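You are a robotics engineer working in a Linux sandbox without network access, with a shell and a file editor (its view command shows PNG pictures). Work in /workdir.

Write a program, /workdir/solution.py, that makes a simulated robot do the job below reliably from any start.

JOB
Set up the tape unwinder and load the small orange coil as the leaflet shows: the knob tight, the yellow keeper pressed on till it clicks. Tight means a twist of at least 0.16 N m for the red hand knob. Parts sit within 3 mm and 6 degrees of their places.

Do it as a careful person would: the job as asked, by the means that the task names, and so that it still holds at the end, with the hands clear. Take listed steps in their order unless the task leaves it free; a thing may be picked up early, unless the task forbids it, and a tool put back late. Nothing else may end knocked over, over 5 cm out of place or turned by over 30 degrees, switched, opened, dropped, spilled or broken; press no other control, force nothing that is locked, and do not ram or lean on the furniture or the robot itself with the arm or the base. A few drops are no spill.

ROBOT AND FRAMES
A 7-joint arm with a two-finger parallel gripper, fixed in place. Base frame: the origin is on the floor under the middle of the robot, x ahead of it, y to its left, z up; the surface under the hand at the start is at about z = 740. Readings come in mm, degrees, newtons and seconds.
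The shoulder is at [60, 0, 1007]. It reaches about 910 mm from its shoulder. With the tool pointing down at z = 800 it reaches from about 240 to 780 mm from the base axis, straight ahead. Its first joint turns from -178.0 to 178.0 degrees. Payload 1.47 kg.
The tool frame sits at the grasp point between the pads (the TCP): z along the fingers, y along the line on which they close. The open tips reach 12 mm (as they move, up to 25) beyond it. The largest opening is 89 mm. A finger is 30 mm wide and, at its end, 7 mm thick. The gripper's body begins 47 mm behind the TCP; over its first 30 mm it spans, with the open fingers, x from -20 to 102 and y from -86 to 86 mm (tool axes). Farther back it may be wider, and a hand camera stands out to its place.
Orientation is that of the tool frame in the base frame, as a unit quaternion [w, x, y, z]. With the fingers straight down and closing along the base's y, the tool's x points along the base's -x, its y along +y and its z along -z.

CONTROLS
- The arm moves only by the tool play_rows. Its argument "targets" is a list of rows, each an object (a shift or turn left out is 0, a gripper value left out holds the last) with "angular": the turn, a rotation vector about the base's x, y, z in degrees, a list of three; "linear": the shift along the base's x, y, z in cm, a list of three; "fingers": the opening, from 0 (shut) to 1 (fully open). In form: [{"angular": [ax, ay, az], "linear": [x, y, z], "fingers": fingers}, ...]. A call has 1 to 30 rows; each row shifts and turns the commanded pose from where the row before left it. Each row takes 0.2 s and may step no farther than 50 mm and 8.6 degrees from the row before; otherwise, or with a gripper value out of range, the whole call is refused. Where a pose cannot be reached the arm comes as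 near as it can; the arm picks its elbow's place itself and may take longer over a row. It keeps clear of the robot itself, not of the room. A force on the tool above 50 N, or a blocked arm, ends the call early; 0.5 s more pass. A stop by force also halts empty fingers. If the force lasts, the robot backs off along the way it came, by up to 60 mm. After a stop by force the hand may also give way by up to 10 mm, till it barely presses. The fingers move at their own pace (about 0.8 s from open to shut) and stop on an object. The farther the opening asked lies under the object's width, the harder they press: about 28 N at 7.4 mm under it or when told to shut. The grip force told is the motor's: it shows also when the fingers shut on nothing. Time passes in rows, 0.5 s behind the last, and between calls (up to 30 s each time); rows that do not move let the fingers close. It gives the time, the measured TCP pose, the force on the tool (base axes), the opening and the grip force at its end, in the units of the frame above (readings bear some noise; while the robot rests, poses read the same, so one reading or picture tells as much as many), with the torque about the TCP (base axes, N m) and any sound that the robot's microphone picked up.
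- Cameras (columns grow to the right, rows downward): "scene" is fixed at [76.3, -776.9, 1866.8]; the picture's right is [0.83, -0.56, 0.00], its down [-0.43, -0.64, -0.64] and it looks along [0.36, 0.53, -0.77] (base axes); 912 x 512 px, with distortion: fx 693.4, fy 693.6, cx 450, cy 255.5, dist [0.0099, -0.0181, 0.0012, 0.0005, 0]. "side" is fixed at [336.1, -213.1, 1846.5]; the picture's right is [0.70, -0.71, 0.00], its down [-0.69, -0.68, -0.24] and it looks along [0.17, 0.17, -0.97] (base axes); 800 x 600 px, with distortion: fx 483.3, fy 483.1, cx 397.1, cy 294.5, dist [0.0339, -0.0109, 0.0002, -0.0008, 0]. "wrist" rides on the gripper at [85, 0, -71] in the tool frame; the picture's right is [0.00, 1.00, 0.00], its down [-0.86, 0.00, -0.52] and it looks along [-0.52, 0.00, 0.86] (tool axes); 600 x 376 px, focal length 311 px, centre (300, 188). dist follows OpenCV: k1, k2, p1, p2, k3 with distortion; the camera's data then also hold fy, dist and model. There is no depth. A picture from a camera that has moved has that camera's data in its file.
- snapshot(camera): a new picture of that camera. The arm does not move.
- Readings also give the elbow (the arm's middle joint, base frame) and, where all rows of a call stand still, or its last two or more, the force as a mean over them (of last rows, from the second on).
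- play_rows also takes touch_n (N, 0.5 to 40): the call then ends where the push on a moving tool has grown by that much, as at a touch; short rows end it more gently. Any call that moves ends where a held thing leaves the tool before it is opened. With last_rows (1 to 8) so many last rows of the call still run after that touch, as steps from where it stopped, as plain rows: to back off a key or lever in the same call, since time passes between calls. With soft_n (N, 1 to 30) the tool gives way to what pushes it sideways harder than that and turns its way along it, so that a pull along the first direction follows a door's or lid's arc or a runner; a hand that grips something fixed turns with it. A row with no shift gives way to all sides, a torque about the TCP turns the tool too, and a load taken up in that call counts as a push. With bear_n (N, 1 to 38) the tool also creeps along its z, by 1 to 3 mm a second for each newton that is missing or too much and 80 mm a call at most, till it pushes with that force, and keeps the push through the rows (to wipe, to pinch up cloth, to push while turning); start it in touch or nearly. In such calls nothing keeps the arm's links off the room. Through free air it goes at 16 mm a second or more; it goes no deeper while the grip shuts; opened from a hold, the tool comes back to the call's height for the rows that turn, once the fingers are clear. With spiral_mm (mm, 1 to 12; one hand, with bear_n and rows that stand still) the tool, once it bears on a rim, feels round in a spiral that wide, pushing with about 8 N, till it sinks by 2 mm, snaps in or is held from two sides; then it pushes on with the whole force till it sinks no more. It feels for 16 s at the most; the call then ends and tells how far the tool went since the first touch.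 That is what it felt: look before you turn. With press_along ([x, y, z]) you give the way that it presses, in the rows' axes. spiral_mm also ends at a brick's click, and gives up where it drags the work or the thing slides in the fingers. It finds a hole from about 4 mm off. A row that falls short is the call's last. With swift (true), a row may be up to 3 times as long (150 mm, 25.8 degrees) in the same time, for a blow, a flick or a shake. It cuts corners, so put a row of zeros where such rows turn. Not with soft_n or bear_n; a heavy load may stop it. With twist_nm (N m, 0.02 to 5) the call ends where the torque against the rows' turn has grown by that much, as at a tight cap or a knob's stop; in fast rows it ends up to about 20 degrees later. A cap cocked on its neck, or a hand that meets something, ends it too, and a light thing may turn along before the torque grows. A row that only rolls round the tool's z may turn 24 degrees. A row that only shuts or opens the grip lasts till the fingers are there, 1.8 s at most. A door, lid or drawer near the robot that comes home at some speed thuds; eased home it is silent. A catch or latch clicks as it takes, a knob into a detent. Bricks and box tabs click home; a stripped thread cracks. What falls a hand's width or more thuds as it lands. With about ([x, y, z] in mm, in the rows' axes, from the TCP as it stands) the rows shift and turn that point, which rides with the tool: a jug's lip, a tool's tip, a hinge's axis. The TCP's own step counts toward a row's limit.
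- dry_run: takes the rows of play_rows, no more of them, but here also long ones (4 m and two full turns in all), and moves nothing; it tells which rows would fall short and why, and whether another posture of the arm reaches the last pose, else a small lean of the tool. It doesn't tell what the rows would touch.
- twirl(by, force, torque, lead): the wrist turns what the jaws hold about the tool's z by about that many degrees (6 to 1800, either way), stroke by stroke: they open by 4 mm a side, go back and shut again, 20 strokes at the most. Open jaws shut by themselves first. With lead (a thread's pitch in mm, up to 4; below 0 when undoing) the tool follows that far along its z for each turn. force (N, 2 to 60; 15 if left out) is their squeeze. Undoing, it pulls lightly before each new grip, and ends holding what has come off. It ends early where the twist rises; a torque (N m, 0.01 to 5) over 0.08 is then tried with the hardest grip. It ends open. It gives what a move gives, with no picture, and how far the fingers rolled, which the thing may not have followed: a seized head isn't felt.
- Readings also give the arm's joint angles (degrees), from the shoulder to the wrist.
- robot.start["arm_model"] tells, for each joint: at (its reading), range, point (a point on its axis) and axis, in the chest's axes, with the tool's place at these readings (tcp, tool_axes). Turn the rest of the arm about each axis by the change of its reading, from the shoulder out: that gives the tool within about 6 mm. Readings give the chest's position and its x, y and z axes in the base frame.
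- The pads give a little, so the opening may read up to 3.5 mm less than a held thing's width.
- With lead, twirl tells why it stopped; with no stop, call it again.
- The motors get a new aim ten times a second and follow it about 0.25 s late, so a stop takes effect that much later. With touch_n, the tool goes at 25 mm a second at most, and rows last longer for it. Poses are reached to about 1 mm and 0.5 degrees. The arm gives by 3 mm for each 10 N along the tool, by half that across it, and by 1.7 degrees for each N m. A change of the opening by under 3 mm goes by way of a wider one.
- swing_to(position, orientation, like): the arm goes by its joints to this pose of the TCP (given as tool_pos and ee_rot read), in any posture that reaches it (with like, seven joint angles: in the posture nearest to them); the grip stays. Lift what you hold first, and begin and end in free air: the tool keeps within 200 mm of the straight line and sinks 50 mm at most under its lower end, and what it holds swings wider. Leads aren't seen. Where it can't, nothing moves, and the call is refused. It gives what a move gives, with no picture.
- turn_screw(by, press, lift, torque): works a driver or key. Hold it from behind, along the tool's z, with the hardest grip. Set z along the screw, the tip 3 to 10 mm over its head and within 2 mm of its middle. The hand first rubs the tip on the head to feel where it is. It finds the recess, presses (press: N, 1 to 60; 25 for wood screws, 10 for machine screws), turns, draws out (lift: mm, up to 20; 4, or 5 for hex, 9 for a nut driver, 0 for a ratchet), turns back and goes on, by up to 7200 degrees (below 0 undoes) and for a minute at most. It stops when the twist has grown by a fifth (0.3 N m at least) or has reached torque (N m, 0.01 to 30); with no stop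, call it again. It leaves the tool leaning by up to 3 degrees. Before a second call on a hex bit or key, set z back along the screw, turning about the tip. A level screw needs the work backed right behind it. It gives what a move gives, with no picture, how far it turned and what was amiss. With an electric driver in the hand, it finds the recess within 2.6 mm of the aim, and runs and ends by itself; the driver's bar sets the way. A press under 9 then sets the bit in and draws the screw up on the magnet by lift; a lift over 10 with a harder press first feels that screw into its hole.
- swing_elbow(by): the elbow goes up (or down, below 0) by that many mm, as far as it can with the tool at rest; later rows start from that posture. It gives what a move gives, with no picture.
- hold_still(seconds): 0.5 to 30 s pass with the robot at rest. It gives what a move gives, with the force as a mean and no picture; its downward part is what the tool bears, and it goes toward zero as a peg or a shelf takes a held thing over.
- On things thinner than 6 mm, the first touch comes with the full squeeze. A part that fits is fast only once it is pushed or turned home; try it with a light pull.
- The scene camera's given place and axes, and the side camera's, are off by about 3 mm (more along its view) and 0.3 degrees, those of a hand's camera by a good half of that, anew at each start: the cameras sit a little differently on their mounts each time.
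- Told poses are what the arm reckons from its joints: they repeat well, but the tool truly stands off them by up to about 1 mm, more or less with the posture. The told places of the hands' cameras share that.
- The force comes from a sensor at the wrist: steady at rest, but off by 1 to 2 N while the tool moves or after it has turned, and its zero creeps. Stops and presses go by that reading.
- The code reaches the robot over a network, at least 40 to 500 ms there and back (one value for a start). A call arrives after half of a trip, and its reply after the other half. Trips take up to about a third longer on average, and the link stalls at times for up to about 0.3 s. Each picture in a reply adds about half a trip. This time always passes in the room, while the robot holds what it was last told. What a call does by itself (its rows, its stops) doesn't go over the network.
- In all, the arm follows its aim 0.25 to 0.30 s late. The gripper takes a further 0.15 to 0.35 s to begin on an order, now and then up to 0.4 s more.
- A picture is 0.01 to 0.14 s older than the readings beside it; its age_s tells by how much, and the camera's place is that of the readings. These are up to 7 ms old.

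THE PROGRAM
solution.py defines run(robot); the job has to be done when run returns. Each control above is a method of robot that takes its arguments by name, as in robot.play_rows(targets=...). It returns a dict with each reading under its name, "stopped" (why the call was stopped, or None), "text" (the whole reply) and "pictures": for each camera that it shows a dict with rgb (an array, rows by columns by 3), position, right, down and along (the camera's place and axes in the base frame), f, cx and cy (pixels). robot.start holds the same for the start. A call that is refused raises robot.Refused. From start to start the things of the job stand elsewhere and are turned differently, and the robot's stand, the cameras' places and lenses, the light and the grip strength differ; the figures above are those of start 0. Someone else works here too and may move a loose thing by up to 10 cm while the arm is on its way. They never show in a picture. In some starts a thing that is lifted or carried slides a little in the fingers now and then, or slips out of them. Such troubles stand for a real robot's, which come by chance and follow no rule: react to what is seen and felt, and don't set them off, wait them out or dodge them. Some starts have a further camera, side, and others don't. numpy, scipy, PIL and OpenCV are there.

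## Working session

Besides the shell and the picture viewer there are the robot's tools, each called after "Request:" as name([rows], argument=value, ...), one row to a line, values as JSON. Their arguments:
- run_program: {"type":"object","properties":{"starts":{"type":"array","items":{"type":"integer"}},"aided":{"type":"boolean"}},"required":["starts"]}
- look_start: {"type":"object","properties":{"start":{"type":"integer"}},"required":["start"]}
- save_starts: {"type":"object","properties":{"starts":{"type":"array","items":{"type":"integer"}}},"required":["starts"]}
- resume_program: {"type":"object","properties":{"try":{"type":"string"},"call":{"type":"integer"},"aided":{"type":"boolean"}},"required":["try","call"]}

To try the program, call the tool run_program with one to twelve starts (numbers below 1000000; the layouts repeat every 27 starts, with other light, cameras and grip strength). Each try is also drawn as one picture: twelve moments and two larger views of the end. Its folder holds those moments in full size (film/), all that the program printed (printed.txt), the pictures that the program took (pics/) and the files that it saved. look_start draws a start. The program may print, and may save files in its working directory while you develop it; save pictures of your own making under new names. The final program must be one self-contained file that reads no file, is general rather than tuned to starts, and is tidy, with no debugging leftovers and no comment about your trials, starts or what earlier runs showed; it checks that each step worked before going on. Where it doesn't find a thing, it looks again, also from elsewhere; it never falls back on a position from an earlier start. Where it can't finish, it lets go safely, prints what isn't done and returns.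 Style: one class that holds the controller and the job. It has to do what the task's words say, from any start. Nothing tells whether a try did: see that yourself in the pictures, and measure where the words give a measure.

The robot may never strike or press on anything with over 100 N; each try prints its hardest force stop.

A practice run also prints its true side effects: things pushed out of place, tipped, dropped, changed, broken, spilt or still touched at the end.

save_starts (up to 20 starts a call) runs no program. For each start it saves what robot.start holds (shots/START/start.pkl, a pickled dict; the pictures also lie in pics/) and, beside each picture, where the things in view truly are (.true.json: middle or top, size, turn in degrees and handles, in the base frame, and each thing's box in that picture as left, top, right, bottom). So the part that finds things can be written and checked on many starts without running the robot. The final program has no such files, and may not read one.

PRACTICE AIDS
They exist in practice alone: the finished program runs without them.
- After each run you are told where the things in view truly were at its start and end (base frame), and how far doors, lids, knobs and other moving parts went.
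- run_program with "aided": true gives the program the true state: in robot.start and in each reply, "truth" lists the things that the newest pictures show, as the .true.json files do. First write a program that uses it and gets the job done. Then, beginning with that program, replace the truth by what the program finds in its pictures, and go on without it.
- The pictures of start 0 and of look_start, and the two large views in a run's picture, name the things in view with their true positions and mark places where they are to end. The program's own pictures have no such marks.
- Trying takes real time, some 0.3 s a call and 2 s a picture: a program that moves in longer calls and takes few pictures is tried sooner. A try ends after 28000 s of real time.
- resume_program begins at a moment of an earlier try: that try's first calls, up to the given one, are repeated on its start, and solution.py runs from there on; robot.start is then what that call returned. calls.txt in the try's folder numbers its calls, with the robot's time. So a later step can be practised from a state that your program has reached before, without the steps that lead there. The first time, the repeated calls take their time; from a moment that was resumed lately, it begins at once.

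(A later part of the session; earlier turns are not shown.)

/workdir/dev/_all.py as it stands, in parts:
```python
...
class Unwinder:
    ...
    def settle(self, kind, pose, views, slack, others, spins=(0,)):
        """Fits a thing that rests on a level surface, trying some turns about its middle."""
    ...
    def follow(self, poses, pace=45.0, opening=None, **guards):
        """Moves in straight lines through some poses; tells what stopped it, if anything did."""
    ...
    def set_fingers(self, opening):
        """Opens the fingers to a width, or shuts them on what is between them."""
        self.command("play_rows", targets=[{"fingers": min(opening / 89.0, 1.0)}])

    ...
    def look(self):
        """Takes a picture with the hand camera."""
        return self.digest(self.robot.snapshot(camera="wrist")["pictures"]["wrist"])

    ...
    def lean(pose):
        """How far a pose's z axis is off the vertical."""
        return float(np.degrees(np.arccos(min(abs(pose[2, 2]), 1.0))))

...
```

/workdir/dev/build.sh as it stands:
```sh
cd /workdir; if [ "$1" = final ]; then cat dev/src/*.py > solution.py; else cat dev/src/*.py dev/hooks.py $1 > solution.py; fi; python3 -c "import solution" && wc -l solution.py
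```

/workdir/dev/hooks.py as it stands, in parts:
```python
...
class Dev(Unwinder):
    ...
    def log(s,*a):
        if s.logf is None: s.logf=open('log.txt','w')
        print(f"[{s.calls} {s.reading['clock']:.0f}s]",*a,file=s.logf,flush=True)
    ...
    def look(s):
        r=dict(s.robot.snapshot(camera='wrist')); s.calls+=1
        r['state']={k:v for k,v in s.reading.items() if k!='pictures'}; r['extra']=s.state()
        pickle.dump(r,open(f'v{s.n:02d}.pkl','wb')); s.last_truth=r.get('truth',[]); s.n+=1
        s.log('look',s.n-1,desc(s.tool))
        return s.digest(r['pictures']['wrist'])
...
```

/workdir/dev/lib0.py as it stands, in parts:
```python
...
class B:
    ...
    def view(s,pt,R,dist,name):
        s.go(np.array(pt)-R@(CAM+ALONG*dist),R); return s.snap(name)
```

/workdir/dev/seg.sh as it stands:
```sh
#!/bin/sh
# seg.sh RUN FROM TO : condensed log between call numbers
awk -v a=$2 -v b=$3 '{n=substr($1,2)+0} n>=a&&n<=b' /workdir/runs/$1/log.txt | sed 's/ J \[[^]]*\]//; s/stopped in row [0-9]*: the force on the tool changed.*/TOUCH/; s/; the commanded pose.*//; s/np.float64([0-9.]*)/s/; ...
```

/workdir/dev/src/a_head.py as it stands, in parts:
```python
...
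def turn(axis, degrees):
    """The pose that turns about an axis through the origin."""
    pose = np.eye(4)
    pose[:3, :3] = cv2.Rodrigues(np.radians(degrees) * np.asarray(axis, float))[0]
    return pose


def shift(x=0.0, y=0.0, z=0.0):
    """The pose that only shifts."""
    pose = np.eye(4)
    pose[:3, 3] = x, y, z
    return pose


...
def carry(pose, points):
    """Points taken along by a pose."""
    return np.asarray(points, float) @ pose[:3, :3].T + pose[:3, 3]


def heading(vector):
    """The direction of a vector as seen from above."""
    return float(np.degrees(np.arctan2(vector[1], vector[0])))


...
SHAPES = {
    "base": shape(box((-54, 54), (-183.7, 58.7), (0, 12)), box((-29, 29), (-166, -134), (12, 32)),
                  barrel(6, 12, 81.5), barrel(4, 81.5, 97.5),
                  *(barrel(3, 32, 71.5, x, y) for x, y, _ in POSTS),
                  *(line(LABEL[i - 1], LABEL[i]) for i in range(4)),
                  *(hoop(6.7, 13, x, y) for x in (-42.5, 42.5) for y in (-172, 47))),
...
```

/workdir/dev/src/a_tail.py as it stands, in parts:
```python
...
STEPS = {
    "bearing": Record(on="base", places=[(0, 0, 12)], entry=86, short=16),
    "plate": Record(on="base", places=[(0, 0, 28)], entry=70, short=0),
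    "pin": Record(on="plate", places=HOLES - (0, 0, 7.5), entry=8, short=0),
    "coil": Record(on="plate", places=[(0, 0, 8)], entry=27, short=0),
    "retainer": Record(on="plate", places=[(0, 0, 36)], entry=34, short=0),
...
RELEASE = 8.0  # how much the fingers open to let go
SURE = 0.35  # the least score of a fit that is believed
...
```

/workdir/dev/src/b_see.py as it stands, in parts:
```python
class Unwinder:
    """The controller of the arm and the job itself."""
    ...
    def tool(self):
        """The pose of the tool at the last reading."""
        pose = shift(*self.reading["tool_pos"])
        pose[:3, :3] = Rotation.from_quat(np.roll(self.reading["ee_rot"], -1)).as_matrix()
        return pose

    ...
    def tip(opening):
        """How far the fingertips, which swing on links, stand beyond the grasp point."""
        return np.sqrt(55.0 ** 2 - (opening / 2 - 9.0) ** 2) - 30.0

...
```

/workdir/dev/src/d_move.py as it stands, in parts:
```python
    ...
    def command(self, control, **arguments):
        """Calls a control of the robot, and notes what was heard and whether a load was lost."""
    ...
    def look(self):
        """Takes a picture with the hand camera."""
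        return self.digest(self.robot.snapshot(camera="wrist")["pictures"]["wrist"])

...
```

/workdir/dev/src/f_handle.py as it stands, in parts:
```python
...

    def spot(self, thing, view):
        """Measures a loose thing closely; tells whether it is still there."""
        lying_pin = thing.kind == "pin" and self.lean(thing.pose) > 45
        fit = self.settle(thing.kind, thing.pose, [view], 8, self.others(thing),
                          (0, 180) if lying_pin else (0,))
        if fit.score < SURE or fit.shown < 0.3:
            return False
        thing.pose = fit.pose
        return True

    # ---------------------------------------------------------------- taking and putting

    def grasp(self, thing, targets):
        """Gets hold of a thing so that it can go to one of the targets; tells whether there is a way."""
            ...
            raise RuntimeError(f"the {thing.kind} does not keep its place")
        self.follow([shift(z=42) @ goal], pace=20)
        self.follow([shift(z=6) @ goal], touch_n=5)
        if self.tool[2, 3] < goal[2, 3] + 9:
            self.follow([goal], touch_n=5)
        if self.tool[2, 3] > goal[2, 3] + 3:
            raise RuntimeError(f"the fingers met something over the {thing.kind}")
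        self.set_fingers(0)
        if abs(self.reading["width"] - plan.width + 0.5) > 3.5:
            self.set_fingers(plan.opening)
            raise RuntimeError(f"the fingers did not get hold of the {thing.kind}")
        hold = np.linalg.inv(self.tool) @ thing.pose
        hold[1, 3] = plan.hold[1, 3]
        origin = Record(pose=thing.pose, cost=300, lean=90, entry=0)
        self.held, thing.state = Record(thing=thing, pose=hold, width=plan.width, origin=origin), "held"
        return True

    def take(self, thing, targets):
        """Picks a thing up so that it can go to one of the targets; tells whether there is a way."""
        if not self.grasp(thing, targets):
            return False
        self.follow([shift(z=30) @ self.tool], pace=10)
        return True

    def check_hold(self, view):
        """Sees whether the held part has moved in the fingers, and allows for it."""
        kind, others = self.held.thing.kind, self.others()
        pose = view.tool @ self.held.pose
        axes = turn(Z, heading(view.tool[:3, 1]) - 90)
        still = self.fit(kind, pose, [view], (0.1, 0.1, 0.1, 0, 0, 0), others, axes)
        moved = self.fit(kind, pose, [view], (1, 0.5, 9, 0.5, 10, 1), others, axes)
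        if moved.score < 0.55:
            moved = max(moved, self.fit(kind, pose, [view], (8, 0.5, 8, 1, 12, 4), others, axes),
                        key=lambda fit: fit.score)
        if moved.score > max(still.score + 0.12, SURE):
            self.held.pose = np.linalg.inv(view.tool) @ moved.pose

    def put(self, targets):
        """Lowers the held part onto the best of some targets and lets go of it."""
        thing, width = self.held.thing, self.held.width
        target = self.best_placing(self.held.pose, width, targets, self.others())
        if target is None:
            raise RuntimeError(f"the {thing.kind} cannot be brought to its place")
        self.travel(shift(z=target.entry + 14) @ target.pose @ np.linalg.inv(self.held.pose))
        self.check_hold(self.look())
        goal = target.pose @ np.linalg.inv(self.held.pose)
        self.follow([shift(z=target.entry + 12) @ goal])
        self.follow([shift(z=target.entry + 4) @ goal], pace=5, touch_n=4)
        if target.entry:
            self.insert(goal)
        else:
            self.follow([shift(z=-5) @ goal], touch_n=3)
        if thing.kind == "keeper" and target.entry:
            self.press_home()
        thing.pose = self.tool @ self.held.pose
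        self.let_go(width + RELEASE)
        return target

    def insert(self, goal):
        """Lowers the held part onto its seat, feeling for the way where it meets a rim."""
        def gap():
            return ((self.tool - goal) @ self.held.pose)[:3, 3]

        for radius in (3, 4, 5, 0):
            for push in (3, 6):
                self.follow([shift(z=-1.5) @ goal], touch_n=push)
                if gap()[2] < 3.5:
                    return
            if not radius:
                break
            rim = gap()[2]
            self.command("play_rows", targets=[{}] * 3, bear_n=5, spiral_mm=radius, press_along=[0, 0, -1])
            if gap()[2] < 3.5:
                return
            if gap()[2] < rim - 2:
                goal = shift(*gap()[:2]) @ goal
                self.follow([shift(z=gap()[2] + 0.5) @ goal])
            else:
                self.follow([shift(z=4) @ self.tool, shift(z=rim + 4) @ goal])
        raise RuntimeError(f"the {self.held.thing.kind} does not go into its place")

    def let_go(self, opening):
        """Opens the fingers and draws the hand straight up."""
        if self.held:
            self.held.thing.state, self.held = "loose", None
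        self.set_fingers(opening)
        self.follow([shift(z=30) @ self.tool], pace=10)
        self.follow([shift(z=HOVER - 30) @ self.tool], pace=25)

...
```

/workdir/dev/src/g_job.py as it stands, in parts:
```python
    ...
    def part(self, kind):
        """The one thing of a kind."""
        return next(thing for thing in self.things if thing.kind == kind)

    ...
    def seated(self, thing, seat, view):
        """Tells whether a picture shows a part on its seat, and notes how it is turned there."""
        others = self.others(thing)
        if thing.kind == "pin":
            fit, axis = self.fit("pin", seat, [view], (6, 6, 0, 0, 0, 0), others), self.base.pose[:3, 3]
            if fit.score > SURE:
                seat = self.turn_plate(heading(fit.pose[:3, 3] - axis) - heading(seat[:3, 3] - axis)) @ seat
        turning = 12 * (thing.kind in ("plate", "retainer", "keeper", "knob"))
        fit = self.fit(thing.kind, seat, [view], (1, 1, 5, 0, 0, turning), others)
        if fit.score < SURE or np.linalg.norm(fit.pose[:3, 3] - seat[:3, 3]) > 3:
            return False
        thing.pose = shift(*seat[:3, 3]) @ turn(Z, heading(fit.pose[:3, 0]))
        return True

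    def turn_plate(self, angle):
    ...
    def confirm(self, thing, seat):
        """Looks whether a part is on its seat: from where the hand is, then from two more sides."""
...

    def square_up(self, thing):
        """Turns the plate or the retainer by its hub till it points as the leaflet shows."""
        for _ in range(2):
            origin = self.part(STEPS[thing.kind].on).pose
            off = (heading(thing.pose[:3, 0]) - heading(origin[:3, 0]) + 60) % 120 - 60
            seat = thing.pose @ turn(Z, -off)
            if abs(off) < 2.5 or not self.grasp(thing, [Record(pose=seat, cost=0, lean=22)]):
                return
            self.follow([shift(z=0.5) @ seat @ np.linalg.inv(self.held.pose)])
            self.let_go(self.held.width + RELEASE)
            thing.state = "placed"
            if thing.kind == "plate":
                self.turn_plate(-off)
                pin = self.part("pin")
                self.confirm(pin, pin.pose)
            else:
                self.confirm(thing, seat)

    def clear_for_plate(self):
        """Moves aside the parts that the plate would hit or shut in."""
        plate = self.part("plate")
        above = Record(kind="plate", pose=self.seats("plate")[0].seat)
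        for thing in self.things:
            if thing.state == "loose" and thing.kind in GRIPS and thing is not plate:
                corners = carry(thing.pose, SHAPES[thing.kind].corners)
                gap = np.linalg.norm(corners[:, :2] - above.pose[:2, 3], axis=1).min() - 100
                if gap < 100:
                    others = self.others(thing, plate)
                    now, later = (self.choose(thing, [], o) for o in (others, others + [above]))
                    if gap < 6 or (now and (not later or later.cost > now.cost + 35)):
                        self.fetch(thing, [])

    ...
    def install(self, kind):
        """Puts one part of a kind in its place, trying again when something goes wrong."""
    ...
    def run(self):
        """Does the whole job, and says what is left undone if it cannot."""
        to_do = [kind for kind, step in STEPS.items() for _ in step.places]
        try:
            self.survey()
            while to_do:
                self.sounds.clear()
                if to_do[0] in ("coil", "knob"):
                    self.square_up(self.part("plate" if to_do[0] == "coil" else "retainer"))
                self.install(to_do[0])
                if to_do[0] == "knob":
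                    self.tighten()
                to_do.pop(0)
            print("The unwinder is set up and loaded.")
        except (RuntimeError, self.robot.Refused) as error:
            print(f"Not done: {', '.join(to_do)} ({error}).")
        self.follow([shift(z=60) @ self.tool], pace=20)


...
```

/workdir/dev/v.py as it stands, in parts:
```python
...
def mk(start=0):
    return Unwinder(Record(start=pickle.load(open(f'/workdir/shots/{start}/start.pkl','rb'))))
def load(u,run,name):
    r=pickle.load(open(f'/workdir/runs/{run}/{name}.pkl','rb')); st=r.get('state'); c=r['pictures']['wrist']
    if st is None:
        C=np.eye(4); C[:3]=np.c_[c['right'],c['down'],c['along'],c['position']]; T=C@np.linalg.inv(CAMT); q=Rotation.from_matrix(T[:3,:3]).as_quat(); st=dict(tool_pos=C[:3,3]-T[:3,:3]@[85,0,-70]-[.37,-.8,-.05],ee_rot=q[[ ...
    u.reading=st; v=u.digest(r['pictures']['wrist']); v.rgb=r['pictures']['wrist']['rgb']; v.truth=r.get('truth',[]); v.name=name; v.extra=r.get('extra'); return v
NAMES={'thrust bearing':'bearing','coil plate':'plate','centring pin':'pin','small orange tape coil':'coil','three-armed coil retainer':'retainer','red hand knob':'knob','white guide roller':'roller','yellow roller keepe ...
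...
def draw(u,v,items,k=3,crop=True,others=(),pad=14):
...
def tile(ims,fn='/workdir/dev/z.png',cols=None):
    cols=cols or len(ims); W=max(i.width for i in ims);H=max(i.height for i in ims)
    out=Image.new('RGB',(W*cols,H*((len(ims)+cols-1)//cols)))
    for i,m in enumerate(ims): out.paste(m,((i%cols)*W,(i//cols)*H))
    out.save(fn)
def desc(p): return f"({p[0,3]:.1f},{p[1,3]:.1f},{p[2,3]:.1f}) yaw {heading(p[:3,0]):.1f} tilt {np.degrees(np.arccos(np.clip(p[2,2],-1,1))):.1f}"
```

```bash
cd /workdir/dev; python3 - <<'E'
p='src/f_handle.py'; s=open(p).read()
a=s.index('        if abs(self.reading["width"] - plan.width + 0.5) > 3.5:'); b=s.index('    def take(')
s=s[:a]+'''        if abs(self.reading["width"] - plan.width + 0.5) > 3.5 or not self.spot(thing, self.look(), 3):
            self.set_fingers(plan.opening)
            raise RuntimeError(f"the fingers did not get hold of the {thing.kind}")
        self.held = Record(thing=thing, pose=np.linalg.inv(self.tool) @ thing.pose, width=plan.width,
                           origin=Record(pose=thing.pose, cost=300, lean=90, entry=0))
        thing.state = "held"
        return True

'''+s[b:]
a=s.index('    def spot('); b=s.index('    # ---------------------------------------------------------------- taking and putting')
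s=s[:a]+'''    def spot(self, thing, view, slack=8):
        """Measures a resting thing closely; tells whether it is still there."""
        lying_pin = thing.kind == "pin" and self.lean(thing.pose) > 45
        fit = self.settle(thing.kind, thing.pose, [view], slack, self.others(thing),
                          (0, 180) if lying_pin else (0,))
        if fit.score < SURE:
            return False
        thing.pose = fit.pose
        return True

'''+s[b:]
a=s.index('    def check_hold('); b=s.index('    def put(')
s=s[:a]+'''    def check_hold(self, view):
        """Sees whether the held part has slid or tipped in the fingers, and allows for it."""
        kind, others = self.held.thing.kind, self.others()
        pose = view.tool @ self.held.pose
        pads = carry(view.tool, (0, 0, self.tip(self.held.width) - 8))
        pivot = shift(*pads) @ turn(Z, heading(view.tool[:3, 1]) - 90)
        sag = 5 if kind == "coil" else 0.5
        best = self.fit(kind, pose, [view], (0.1, 0.1, 0.1, 0, 0, 0), others, pivot)
        for spread, doubt in (((0.7, 0.3, 9, sag, 10, 0.5), 0.08), ((3, 0.3, 5, sag, 5, 2), 0.12),
                              ((8, 0.5, 9, sag, 20, 4), 0.2)):
            fit = self.fit(kind, best.pose if doubt < 0.2 else pose, [view], spread, others, pivot)
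            if fit.score > max(best.score + doubt, SURE):
                best = fit
        self.held.pose = np.linalg.inv(view.tool) @ best.pose

'''+s[b:]
s=s.replace('self.insert(goal)','self.insert(goal, max(3.5, target.entry / 3))').replace('def insert(self, goal):','def insert(self, goal, near):')
s=s.replace('''        """Lowers the held part onto its seat, feeling for the way where it meets a rim."""''','''        """Lowers the held part till it is near its seat or on it, feeling its way past any rim."""''')
s=s.replace('''                if gap()[2] < 3.5:
                    return
            if not radius:
                break
''','''                if gap()[2] < 3.5:
                    return
            if gap()[2] < near:
                return
            if not radius:
                break
''')
open(p,'w').write(s)

p='src/g_job.py'; s=open(p).read()
s=s.replace('''        fit = self.fit(thing.kind, seat, [view], (1, 1, 5, 0, 0, turning), others)
        if fit.score < SURE or np.linalg.norm(fit.pose[:3, 3] - seat[:3, 3]) > 3:
            return False
        thing.pose = shift(*seat[:3, 3]) @ turn(Z, heading(fit.pose[:3, 0]))
        return True
''','''        play = 4 if thing.kind == "coil" else 0
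        fit = self.fit(thing.kind, seat, [view], (1 + play, 1 + play, 5, 0, 0, turning), others)
        if fit.score < SURE or np.linalg.norm(fit.pose[:3, 3] - seat[:3, 3]) > 3 + play:
            return False
        thing.pose = shift(*seat[:3, 3]) @ turn(Z, heading(fit.pose[:3, 0]))
        if play:
            self.spot(thing, view, play)
        return True
''')
a=s.index('    def square_up('); b=s.index('    def clear_for_plate(')
s=s[:a]+'''    def square_up(self, thing):
        """Centres the coil, or turns the plate or the retainer till it points as the leaflet shows."""
        for _ in range(3):
            origin = self.part(STEPS[thing.kind].on).pose
            off = (heading(thing.pose[:3, 0]) - heading(origin[:3, 0]) + 60) % 120 - 60
            off *= thing.kind != "coil"
            seat = shift(*(origin - thing.pose)[:2, 3]) @ thing.pose @ turn(Z, -off)
            if abs(off) < 2.5 and np.linalg.norm((seat - thing.pose)[:2, 3]) < 1.5:
                return
            if not self.grasp(thing, [Record(pose=seat, cost=0, lean=25)]):
                return
            self.follow([shift(z=0.5) @ seat @ np.linalg.inv(self.held.pose)])
            thing.pose = seat
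            self.let_go(self.held.width + RELEASE)
            if not self.confirm(thing, seat):
                raise RuntimeError(f"the {thing.kind} has left its place")

'''+s[b:]
s=s.replace('''                if to_do[0] in ("coil", "knob"):
                    self.square_up(self.part("plate" if to_do[0] == "coil" else "retainer"))
                self.install(to_do[0])
''','''                self.install(to_do[0])
                if to_do[:2] == ["pin", "coil"]:
                    self.square_up(self.part("plate"))
                if to_do[0] in ("coil", "retainer"):
                    self.square_up(self.part(to_do[0]))
''')
open(p,'w').write(s)
E
cat > t_x.py <<'E'
from v import *
import re
for run in sorted(glob.glob('/workdir/runs/01[45]_*')):
    run=run.split('/')[-1]; start=int(run.split('start')[1]); u=mk(start)
    if run=='014_start16': continue
    L=open(f'/workdir/runs/{run}/log.txt').read().split('\n')
    for l0,l in zip(L,L[1:]):
        if ' (0.1, 0.1' in l:
            kind=l.split()[3]; n=int(l0.split('look ')[1].split()[0])
            e=pickle.load(open(f'/workdir/runs/{run}/v{n:02d}.pkl','rb'))['extra']; u.mount=e['mount']; v=load(u,run,f'v{n:02d}')
            u.things=[Record(**t) for t in e['things']]; th=[t for t in u.things if t.state=='held'][0]; pose=v.tool@e['held'][1]
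            t=min([t for t in v.truth if NAMES.get(t['name'])==kind],key=lambda t:np.linalg.norm(t['centre']-pose[:3,3]))
            if kind=='coil':
                pose=pose@turn(Z,t['yaw']+40-heading(pose[:3,0])); d=pose[:2,3]-v.tool[:2,3]; y=v.tool[:2,1]; pose[:2,3]+=1.2*y*np.sign(d@y)*(run[2]=='5')
            u.held=Record(thing=th,pose=np.linalg.inv(v.tool)@pose,width=e['held'][2]); u.check_hold(v); p2=v.tool@u.held.pose
            f=u.fit(kind,p2,[v],(.1,.1,.1,0,0,0),u.others()); err=carry(p2,SHAPES[kind].middle)-t['centre']
            if kind=='retainer': err[:2]=0
            if np.abs(err).max()>1.5 or f.score<.5 or kind=='coil' or np.abs(p2-pose)[:3,3].max()>2: print(run,n,kind,'d',(p2-pose)[:3,3],'tilt %.1f'%u.lean(p2),t['tilt'],'err',err,round(f.score,2))
E
python3 t_x.py
```

```text
014_start0 31 coil d [-1.45  0.91 -1.1 ] tilt 1.3 1 err [ 1.2  -0.91 -0.79] 0.85
014_start2 24 pin d [-0.33  0.27 -3.86] tilt 1.2 1 err [ 0.13 -0.37  0.68] 0.73
014_start2 45 coil d [ 0.53  0.01 -5.13] tilt 2.1 0 err [ 3.26 -1.12 -4.52] 0.6
014_start2 48 coil d [-0.97  1.6  -1.04] tilt 0.0 0 err [-0.6   0.26 -0.43] 0.79
014_start2 64 keeper d [-0.01 -0.01 -2.55] tilt 1.1 1 err [ 0.5  -0.48 -0.19] 0.76
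014_start6 30 coil d [-0.04  1.08 -0.86] tilt 0.0 0 err [-1.37  0.03 -0.35] 0.68
014_start6 33 retainer d [3.4  1.26 1.  ] tilt 8.5 1 err [0.   0.   2.15] 0.5
015_start11 33 coil d [2.17 1.7  0.05] tilt 0.0 0 err [1.49 1.   0.55] 0.71
015_start11 36 retainer d [-0.98  0.24 -1.33] tilt 0.2 0 err [ 0.    0.   -1.63] 0.68
015_start16 36 coil d [-0.04 -1.28 -5.86] tilt 2.9 3 err [ 0.92  0.77 -0.26] 0.79
015_start16 39 coil d [-1.37  1.   -0.83] tilt 0.6 1 err [-0.26  0.68 -0.48] 0.69
015_start21 30 coil d [-5.54 -1.01 -7.34] tilt 4.4 5 err [ 2.18 -0.73 -0.45] 0.69
015_start21 33 coil d [-0.18 -0.89 -0.98] tilt 0.7 0 err [ 1.12 -0.7  -0.73] 0.7
015_start22 24 pin d [ 0.   -0.   -0.01] tilt 89.9 90 err [1.9  0.23 0.3 ] 0.51
015_start22 33 pin d [-0.41  0.14  0.49] tilt 1.1 0 err [ 0.79 -0.46  2.24] 0.7
015_start22 39 coil d [-3.39 -1.31 -0.02] tilt 0.8 1 err [-0.4   1.33 -0.15] 0.81
015_start22 42 coil d [-0.21 -0.56 -0.6 ] tilt 0.4 0 err [3.08 0.33 6.38] 0.81
015_start4 29 coil d [-0.85  0.26 -0.69] tilt 0.9 1 err [ 0.74 -0.06 -0.06] 0.85
015_start8 33 coil d [ 0.49  0.21 -0.16] tilt 0.8 0 err [ 1.06  0.38 -0.06] 0.79
```

```bash
cd /workdir; grep -n "look 42" runs/015_start22/log.txt | cut -c1-40; n=$(grep "look 42" runs/015_start22/log.txt | sed 's/^\[\([0-9]*\).*/\1/'); dev/seg.sh 015_start22 $((n-2)) $((n+9)); cd dev; cat > t_y.py <<'E'
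from v import *
run='014_start6'; u=mk(6); ims=[]
for n in (32,33):
    e=pickle.load(open(f'/workdir/runs/{run}/v{n:02d}.pkl','rb'))['extra']; u.mount=e['mount']; v=load(u,run,f'v{n:02d}')
    p=v.tool@e['held'][1] if e['held'] else [t for t in e['things'] if t['kind']=='retainer'][0]['pose']
    print(desc(p),[t for t in v.truth if 'retainer' in t['name']]); ims.append(draw(u,v,[('retainer',p)],k=1,crop=False))
tile(ims)
E
python3 t_y.py
```

```text
327:[208 368s] look 42 (669.3,-97.8,849.
[206 363s] 4 (519.2,141.4,796.6) y7 t0.5 w 32.0 F [ 0. -0.1 -4.2] 
[206 363s] took True
[206 363s] PUT coil
[207 368s] 20 (669.3,-97.8,849.2) y56 t0.6 w 32.0 F [ 0.4 0.2 -2. ] 
[208 368s] look 42 (669.3,-97.8,849.2) y56 t0.6
[208 368s] fit coil (0.1, 0.1, 0.1, 0, 0, 0) (612.2,-58.9,822.0) y131 t0.4 d [-0.1 0. 0. ] score 0.51 shown 0.41 est-true [4.3 0.1 7.1] tilt 0 
[208 368s] fit coil (1, 0.5, 9, 0.5, 10, 1) (612.6,-58.2,823.1) y131 t1.7 d [0.3 0.6 1.1] score 0.72 shown 0.41 est-true [4.3 0.5 8.1] tilt 0 
[209 369s] 1 (665.2,-98.1,837.2) y56 t1.6 w 32.0 F [-0.5 0.6 -3.3] 
[210 370s] 1 {'touch_n': 4} (667.5,-98.0,833.0) y56 t1.7 w 32.0 F [ 0.1 0.1 -3.5] 
[211 372s] 1 {'touch_n': 3} (667.5,-98.2,803.5) y56 t1.5 w 32.0 F [ 0.2 0.1 -1.9] TOUCH
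[212 373s] 1 (667.4,-98.1,803.6) y56 t1.6 w 40.8 F [ 0.1 0.3 -0.1] 
[213 375s] 4 (667.1,-98.3,833.4) y56 t1.4 w 40.8 F [0.4 0. 0.1] 
[214 376s] 2 (666.5,-98.2,878.6) y56 t1.5 w 40.8 F [ 0. -0.3 0.2] 
[214 376s] put at (609.9,-59.7,776.0) y131 t0.0 47
[215 376s] look 43 (666.5,-98.2,878.6) y56 t1.5
[215 376s] fit coil (1, 1, 5, 0, 0, 0) (610.2,-59.9,776.4) y131 t0.0 d [ 0.3 -0.3 0.4] score 0.71 shown 0.82 est-true [1.2 0.1 0.5] tilt 0 
[215 376s] TAKE retainer (744.4,271.6,740.0) y102 t0.0 seat
[216 381s] 21 (742.0,271.4,847.7) y-3 t10.1 w 44.0 F [ 0.4 -0.4 0.1] 
[217 381s] look 44 (742.0,271.4,847.7) y-3 t10.1
[217 381s] fit retainer (8, 8, 0, 0, 0, s) (743.8,272.2,740.0) y102 t0.0 d [-0.6 0.6 0. ] score 0.67 shown 0.86 est-true [-19.9 22.8 0. ] tilt 0 
(827.0,369.3,740.0) yaw 75.4 tilt 0.0 [{'name': 'three-armed coil retainer', 'centre': [813.0, 366.0, 749.0], 'size': [151.0, 131.0, 18.0], 'yaw': 105.0, 'tilt': 0, 'foot_top_z': [740.0, 758.0]}]
(630.3,300.7,754.4) yaw 65.4 tilt 0.4 [{'name': 'three-armed coil retainer', 'centre': [615.0, 301.0, 764.0], 'size': [151.0, 131.0, 18.0], 'yaw': 91.0, 'tilt': 1, 'foot_top_z': [752.0, 775.0]}]
```

View /workdir/dev/z.png

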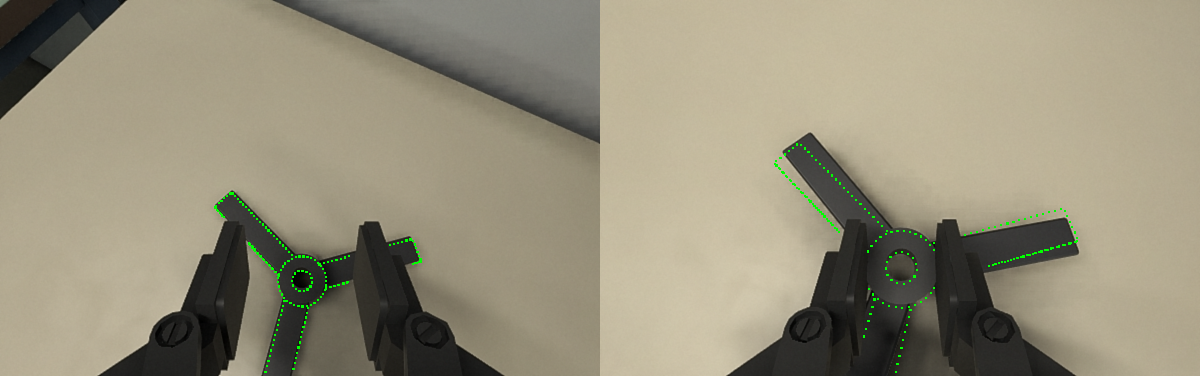

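```bash
cd /workdir/dev; python3 - <<'E'
p='src/d_move.py'; s=open(p).read()
s=s.replace('''        """Takes a picture with the hand camera."""
''','''        """Takes a picture with the hand camera, once the arm has come to rest."""
        self.command("hold_still", seconds=0.5)
''')
open(p,'w').write(s)
p='src/f_handle.py'; s=open(p).read()
s=s.replace('self.spot(thing, self.look(), 3)','self.spot(thing, self.look(), 4)')
open(p,'w').write(s)
p='hooks.py'; s=open(p).read()
s=s.replace("        r=dict(s.robot.snapshot(","        s.calls+=1; Unwinder.command(s,'hold_still',seconds=0.5)\n        r=dict(s.robot.snapshot(")
open(p,'w').write(s)
E
sh build.sh; cat > t_end.py <<'E'
"""end-state summary from the last truth of each thing in aided runs"""
import sys,glob,pickle,numpy as np,re
for d in sorted(glob.glob('/workdir/runs/'+sys.argv[1]+'*')):
    L=open(d+'/log.txt').read()
    print(d.split('/')[-1],'squares',len(re.findall(r'SQUARE.*\n.*\]     \d',L)),'min post-grip score',sorted((float(m[1]),m[0]) for m in re.findall(r'fit (\w+) \(4, 4, 0.*score ([\d.]+)',L) if m[0]!='pin')[:1],'pin',sorted(float(m) for m in re.findall(r'fit pin \(4, 4, 0.*t0.0 d.*score ([\d.]+)',L))[:1])
E
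```

```text
1323 solution.py
```

Request:
run_program(starts=[1,3,5,7,10,12,13,14], aided=true)

```text
start 1: the program ran to its end; ended at 592 s after 284 calls; force stops 0; side effects: none; picture: runs/016_start1/film.png
truly, at the start (base frame, mm): thrust bearing middle [703.0, -113.0, 748.0], turned -9.0 degrees; coil plate middle [635.0, 277.0, 758.0], turned 8.0 degrees; centring pin middle [646.0, -457.0, 757.0], turned -151.0 degrees; centring pin middle [326.0, -382.0, 757.0], turned -86.0 degrees; centring pin middle [471.0, -208.0, 757.0], turned 34.0 degrees; small orange tape coil middle [700.0, -270.0, 751.0], turned 169.0 degrees; three-armed coil retainer middle [511.0, 536.0, 749.0], turned -124.0 degrees; white guide roller middle [353.0, -119.0, 755.0], turned -56.0 degrees; white guide roller middle [453.0, -151.0, 755.0], turned -165.0 degrees; red hand knob middle [379.0, -6.0, 749.0], turned -106.0 degrees; yellow roller keeper middle [765.0, -75.0, 747.0], turned 160.0 degrees
truly, at the end (base frame, mm): thrust bearing middle [560.0, 40.0, 760.0], turned 12.0 degrees; coil plate middle [560.0, 40.0, 786.0], turned 30.0 degrees; centring pin middle [536.0, 80.0, 785.0], turned -119.0 degrees; centring pin middle [607.0, 40.0, 785.0], turned -25.0 degrees; centring pin middle [537.0, -1.0, 785.0], turned 124.0 degrees; small orange tape coil middle [560.0, 39.0, 787.0], turned -151.0 degrees; three-armed coil retainer middle [552.0, 25.0, 813.0], turned 150.0 degrees; white guide roller middle [573.0, -110.0, 787.0], turned -41.0 degrees; white guide roller middle [547.0, -110.0, 787.0], turned -171.0 degrees; red hand knob middle [560.0, 40.0, 832.0], turned -111.0 degrees; yellow roller keeper middle [560.0,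 -110.0, 810.0], turned 90.0 degrees; leaflet middle [923.0, 1.0, 873.0], turned -90.0 degrees
The unwinder is set up and loaded.
clock 591.9 pictures 56

start 3: the program ran to its end; ended at 744 s after 406 calls; force stops 0; side effects: none; picture: runs/016_start3/film.png
truly, at the start (base frame, mm): thrust bearing middle [680.0, -330.0, 748.0], turned -77.0 degrees; coil plate middle [409.0, 19.0, 758.0], turned -143.0 degrees; centring pin middle [523.0, -354.0, 757.0], turned -37.0 degrees; centring pin middle [571.0, -620.0, 757.0], turned 78.0 degrees; centring pin middle [423.0, -264.0, 757.0], turned 108.0 degrees; small orange tape coil middle [727.0, -481.0, 751.0], turned 75.0 degrees; three-armed coil retainer middle [571.0, 335.0, 749.0], turned 178.0 degrees; white guide roller middle [587.0, -367.0, 755.0], turned 157.0 degrees; white guide roller middle [448.0, -153.0, 755.0], turned -110.0 degrees; red hand knob middle [698.0, 74.0, 749.0], turned -119.0 degrees; yellow roller keeper middle [414.0, -458.0, 747.0], turned 62.0 degrees; leaflet middle [868.0, -93.0, 873.0], turned -83.0 degrees
truly, at the end (base frame, mm): thrust bearing middle [560.0, -110.0, 760.0], turned -58.0 degrees; coil plate middle [560.0, -110.0, 786.0], turned 150.0 degrees; centring pin middle [537.0, -69.0, 785.0], turned -21.0 degrees; centring pin middle [537.0, -150.0, 785.0], turned 139.0 degrees; centring pin middle [607.0, -109.0, 785.0], turned 123.0 degrees; small orange tape coil middle [560.0, -108.0, 787.0], turned 91.0 degrees; three-armed coil retainer middle [552.0, -124.0, 813.0], turned 150.0 degrees; white guide roller middle [573.0, -259.0, 787.0], turned 172.0 degrees; white guide roller middle [547.0, -259.0, 787.0], turned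 -125.0 degrees; red hand knob middle [560.0, -110.0, 832.0], turned 172.0 degrees; yellow roller keeper middle [473.0, -389.0, 761.0], turned 77.0 degrees
Trouble: the keeper slipped out of the fingers
Trouble: the keeper is not where it was
Trouble: the keeper is not where it was
Trouble: the fingers did not get hold of the keeper
Trouble: the fingers did not get hold of the keeper
Trouble: the fingers did not get hold of the keeper
Trouble: the fingers did not get hold of the keeper
Trouble: the fingers did not get hold of the keeper
Trouble: the fingers did not get hold of the keeper
Trouble: the fingers did not get hold of the keeper
Not done: keeper (the fingers did not get hold of the keeper).
clock 743.7 pictures 81

start 5: the program ran to its end; ended at 730 s after 306 calls; force stops 0; side effects: none; picture: runs/016_start5/film.png
truly, at the start (base frame, mm): thrust bearing middle [388.0, -509.0, 748.0], turned -4.0 degrees; coil plate middle [665.0, 118.0, 758.0], turned 171.0 degrees; centring pin middle [574.0, -399.0, 757.0], turned 33.0 degrees; centring pin middle [737.0, -284.0, 757.0], turned -57.0 degrees; centring pin middle [558.0, -442.0, 757.0], turned 113.0 degrees; small orange tape coil middle [766.0, -453.0, 751.0], turned -62.0 degrees; three-armed coil retainer middle [666.0, 340.0, 749.0], turned -83.0 degrees; white guide roller middle [464.0, -248.0, 755.0], turned -85.0 degrees; white guide roller middle [589.0, -544.0, 755.0], turned 162.0 degrees; red hand knob middle [372.0, 99.0, 749.0], turned 42.0 degrees; yellow roller keeper middle [358.0, -110.0, 747.0], turned 166.0 degrees
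truly, at the end (base frame, mm): thrust bearing middle [560.0, -60.0, 760.0], turned 55.0 degrees; coil plate middle [560.0, -60.0, 786.0], turned 151.0 degrees; centring pin middle [536.0, -20.0, 785.0], turned 63.0 degrees; centring pin middle [537.0, -101.0, 785.0], turned -28.0 degrees; centring pin middle [607.0, -60.0, 785.0], turned 159.0 degrees; small orange tape coil middle [560.0, -59.0, 787.0], turned -92.0 degrees; three-armed coil retainer middle [577.0, -60.0, 813.0], turned -90.0 degrees; white guide roller middle [572.0, -210.0, 787.0], turned -71.0 degrees; white guide roller middle [547.0, -209.0, 787.0], turned -156.0 degrees; red hand knob middle [560.0, -60.0, 832.0], turned 7.0 degrees; yellow roller keeper middle [560.0, -210.0, 810.0], turned -90.0 degrees; leaflet middle [906.0, -46.0, 873.0], turned -90.0 degrees
The unwinder is set up and loaded.
clock 729.9 pictures 60

start 7: the program ran to its end; ended at 603 s after 315 calls; force stops 0; side effects: none; picture: runs/016_start7/film.png
truly, at the start (base frame, mm): thrust bearing middle [378.0, -278.0, 748.0], turned -81.0 degrees; coil plate middle [476.0, 37.0, 758.0], turned -99.0 degrees; centring pin middle [299.0, -409.0, 757.0], turned -131.0 degrees; centring pin middle [424.0, -656.0, 757.0], turned -163.0 degrees; centring pin middle [488.0, -420.0, 757.0], turned -25.0 degrees; small orange tape coil middle [672.0, -543.0, 751.0], turned 151.0 degrees; three-armed coil retainer middle [626.0, 314.0, 749.0], turned 0.0 degrees; white guide roller middle [721.0, -284.0, 755.0], turned 154.0 degrees; white guide roller middle [374.0, -372.0, 755.0], turned 176.0 degrees; red hand knob middle [711.0, -144.0, 749.0], turned 167.0 degrees; yellow roller keeper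 middle [718.0, -205.0, 747.0], turned 120.0 degrees
truly, at the end (base frame, mm): thrust bearing middle [560.0, -210.0, 760.0], turned -68.0 degrees; coil plate middle [560.0, -210.0, 786.0], turned -90.0 degrees; centring pin middle [537.0, -169.0, 785.0], turned -87.0 degrees; centring pin middle [536.0, -251.0, 785.0], turned -134.0 degrees; centring pin middle [607.0, -211.0, 785.0], turned 5.0 degrees; small orange tape coil middle [561.0, -211.0, 787.0], turned 29.0 degrees; three-armed coil retainer middle [577.0, -209.0, 813.0], turned -89.0 degrees; white guide roller middle [547.0, -360.0, 787.0], turned -176.0 degrees; white guide roller middle [573.0, -360.0, 787.0], turned -155.0 degrees; red hand knob middle [560.0, -210.0, 832.0], turned -173.0 degrees; yellow roller keeper middle [560.0, -360.0, 810.0], turned 90.0 degrees; leaflet middle [917.0, -249.0, 873.0], turned -90.0 degrees
Trouble: the plate slipped out of the fingers
Trouble: the coil slipped out of the fingers
The unwinder is set up and loaded.
clock 602.6 pictures 62

start 10: the program ran to its end; ended at 629 s after 319 calls; force stops 0; side effects: none; picture: runs/016_start10/film.png
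truly, at the start (base frame, mm): thrust bearing middle [680.0, -236.0, 748.0], turned -100.0 degrees; coil plate middle [405.0, 53.0, 758.0], turned -140.0 degrees; centring pin middle [436.0, -236.0, 757.0], turned 37.0 degrees; centring pin middle [779.0, -230.0, 757.0], turned 105.0 degrees; centring pin middle [455.0, -399.0, 757.0], turned 126.0 degrees; small orange tape coil middle [652.0, -613.0, 751.0], turned -131.0 degrees; three-armed coil retainer middle [691.0, 252.0, 749.0], turned 163.0 degrees; white guide roller middle [414.0, -171.0, 755.0], turned -70.0 degrees; white guide roller middle [340.0, -611.0, 755.0], turned 34.0 degrees; red hand knob middle [317.0, -287.0, 749.0], turned 12.0 degrees; yellow roller keeper middle [361.0, -433.0, 747.0], turned 33.0 degrees
truly, at the end (base frame, mm): thrust bearing middle [560.0, -159.0, 760.0], turned -98.0 degrees; coil plate middle [560.0, -160.0, 786.0], turned 150.0 degrees; centring pin middle [536.0, -119.0, 785.0], turned 35.0 degrees; centring pin middle [536.0, -201.0, 785.0], turned 104.0 degrees; centring pin middle [607.0, -160.0, 785.0], turned 156.0 degrees; small orange tape coil middle [561.0, -160.0, 787.0], turned 91.0 degrees; three-armed coil retainer middle [552.0, -174.0, 813.0], turned 150.0 degrees; white guide roller middle [573.0, -310.0, 787.0], turned -55.0 degrees; white guide roller middle [548.0, -310.0, 787.0], turned 94.0 degrees; red hand knob middle [560.0, -160.0, 832.0], turned 68.0 degrees; yellow roller keeper middle [560.0, -310.0, 810.0], turned 90.0 degrees; leaflet middle [912.0, -288.0, 873.0], turned -89.0 degrees
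Trouble: the coil slipped out of the fingers
Trouble: the fingers did not get hold of the keeper
Trouble: the keeper is not where it was
The unwinder is set up and loaded.
clock 628.9 pictures 62

start 12: the program ran to its end; ended at 628 s after 311 calls; force stops 0; side effects: none; picture: runs/016_start12/film.png
truly, at the start (base frame, mm): thrust bearing middle [401.0, 88.0, 748.0], turned 87.0 degrees; coil plate middle [575.0, 271.0, 758.0], turned -105.0 degrees; centring pin middle [700.0, -200.0, 757.0], turned 46.0 degrees; centring pin middle [680.0, -57.0, 757.0], turned 96.0 degrees; centring pin middle [345.0, -28.0, 757.0], turned -112.0 degrees; small orange tape coil middle [738.0, -336.0, 751.0], turned -77.0 degrees; three-armed coil retainer middle [808.0, 374.0, 749.0], turned -86.0 degrees; white guide roller middle [568.0, -196.0, 755.0], turned -93.0 degrees; white guide roller middle [554.0, -458.0, 755.0], turned -116.0 degrees; red hand knob middle [633.0, -173.0, 749.0], turned 161.0 degrees; yellow roller keeper middle [433.0, -435.0, 747.0], turned 160.0 degrees
truly, at the end (base frame, mm): thrust bearing middle [560.0, 40.0, 760.0], turned 76.0 degrees; coil plate middle [560.0, 40.0, 786.0], turned -91.0 degrees; centring pin middle [607.0, 39.0, 785.0], turned 59.0 degrees; centring pin middle [535.0, 0.0, 785.0], turned 110.0 degrees; centring pin middle [537.0, 81.0, 785.0], turned -128.0 degrees; small orange tape coil middle [560.0, 40.0, 787.0], turned 29.0 degrees; three-armed coil retainer middle [577.0, 41.0, 813.0], turned -88.0 degrees; white guide roller middle [572.0, -109.0, 787.0], turned -78.0 degrees; white guide roller middle [547.0, -109.0, 787.0], turned -83.0 degrees; red hand knob middle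 [560.0, 40.0, 832.0], turned -172.0 degrees; yellow roller keeper middle [560.0, -110.0, 810.0], turned -90.0 degrees; leaflet middle [916.0, 22.0, 873.0], turned -92.0 degrees
The unwinder is set up and loaded.
clock 627.9 pictures 60

start 13: the program ran to its end; ended at 571 s after 285 calls; force stops 0; side effects: none; picture: runs/016_start13/film.png
truly, at the start (base frame, mm): thrust bearing middle [363.0, -340.0, 748.0], turned -119.0 degrees; coil plate middle [474.0, 211.0, 758.0], turned -55.0 degrees; centring pin middle [681.0, -32.0, 757.0], turned 132.0 degrees; centring pin middle [727.0, -82.0, 757.0], turned 99.0 degrees; centring pin middle [463.0, -85.0, 757.0], turned -43.0 degrees; small orange tape coil middle [672.0, -310.0, 751.0], turned 91.0 degrees; three-armed coil retainer middle [756.0, 381.0, 749.0], turned -125.0 degrees; white guide roller middle [633.0, -114.0, 755.0], turned 124.0 degrees; white guide roller middle [616.0, -482.0, 755.0], turned 6.0 degrees; red hand knob middle [681.0, 138.0, 749.0], turned -165.0 degrees; yellow roller keeper middle [422.0, -153.0, 747.0], turned -86.0 degrees
truly, at the end (base frame, mm): thrust bearing middle [560.0, 40.0, 760.0], turned -78.0 degrees; coil plate middle [560.0, 40.0, 786.0], turned -89.0 degrees; centring pin middle [607.0, 41.0, 785.0], turned 132.0 degrees; centring pin middle [536.0, 80.0, 785.0], turned 85.0 degrees; centring pin middle [537.0, -1.0, 785.0], turned -12.0 degrees; small orange tape coil middle [560.0, 40.0, 787.0], turned 91.0 degrees; three-armed coil retainer middle [576.0, 41.0, 813.0], turned -89.0 degrees; white guide roller middle [573.0, -110.0, 787.0], turned 124.0 degrees; white guide roller middle [547.0, -110.0, 787.0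], turned 36.0 degrees; red hand knob middle [560.0, 40.0, 832.0], turned -172.0 degrees; yellow roller keeper middle [560.0, -110.0, 810.0], turned -90.0 degrees; leaflet middle [890.0, -18.0, 873.0], turned -93.0 degrees
The unwinder is set up and loaded.
clock 571.1 pictures 56

start 14: the program ran to its end; ended at 633 s after 329 calls; force stops 0; side effects: none; picture: runs/016_start14/film.png
truly, at the start (base frame, mm): thrust bearing middle [692.0, -70.0, 748.0], turned -33.0 degrees; coil plate middle [493.0, 219.0, 758.0], turned -83.0 degrees; centring pin middle [445.0, -566.0, 757.0], turned 98.0 degrees; centring pin middle [456.0, -444.0, 757.0], turned -80.0 degrees; centring pin middle [449.0, -137.0, 757.0], turned -3.0 degrees; small orange tape coil middle [749.0, -487.0, 751.0], turned -80.0 degrees; three-armed coil retainer middle [819.0, 338.0, 749.0], turned 106.0 degrees; white guide roller middle [511.0, -523.0, 755.0], turned -98.0 degrees; white guide roller middle [744.0, -222.0, 755.0], turned 67.0 degrees; red hand knob middle [470.0, 58.0, 749.0], turned -53.0 degrees; yellow roller keeper middle [677.0, -162.0, 747.0], turned 135.0 degrees
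truly, at the end (base frame, mm): thrust bearing middle [560.0, -60.0, 760.0], turned -33.0 degrees; coil plate middle [560.0, -60.0, 786.0], turned -90.0 degrees; centring pin middle [537.0, -20.0, 785.0], turned 158.0 degrees; centring pin middle [536.0, -100.0, 785.0], turned -95.0 degrees; centring pin middle [608.0, -61.0, 785.0], turned -4.0 degrees; small orange tape coil middle [560.0, -60.0, 787.0], turned -92.0 degrees; three-armed coil retainer middle [552.0, -46.0, 813.0], turned 29.0 degrees; white guide roller middle [573.0, -210.0, 787.0], turned -68.0 degrees; white guide roller middle [548.0, -210.0, 787.0], turned 82.0 degrees; red hand knob middle [560.0, -60.0, 832.0], turned -50.0 degrees; yellow roller keeper middle [560.0, -210.0, 810.0], turned 90.0 degrees; leaflet middle [910.0, -39.0, 873.0], turned -87.0 degrees
The unwinder is set up and loaded.
clock 632.6 pictures 64
```

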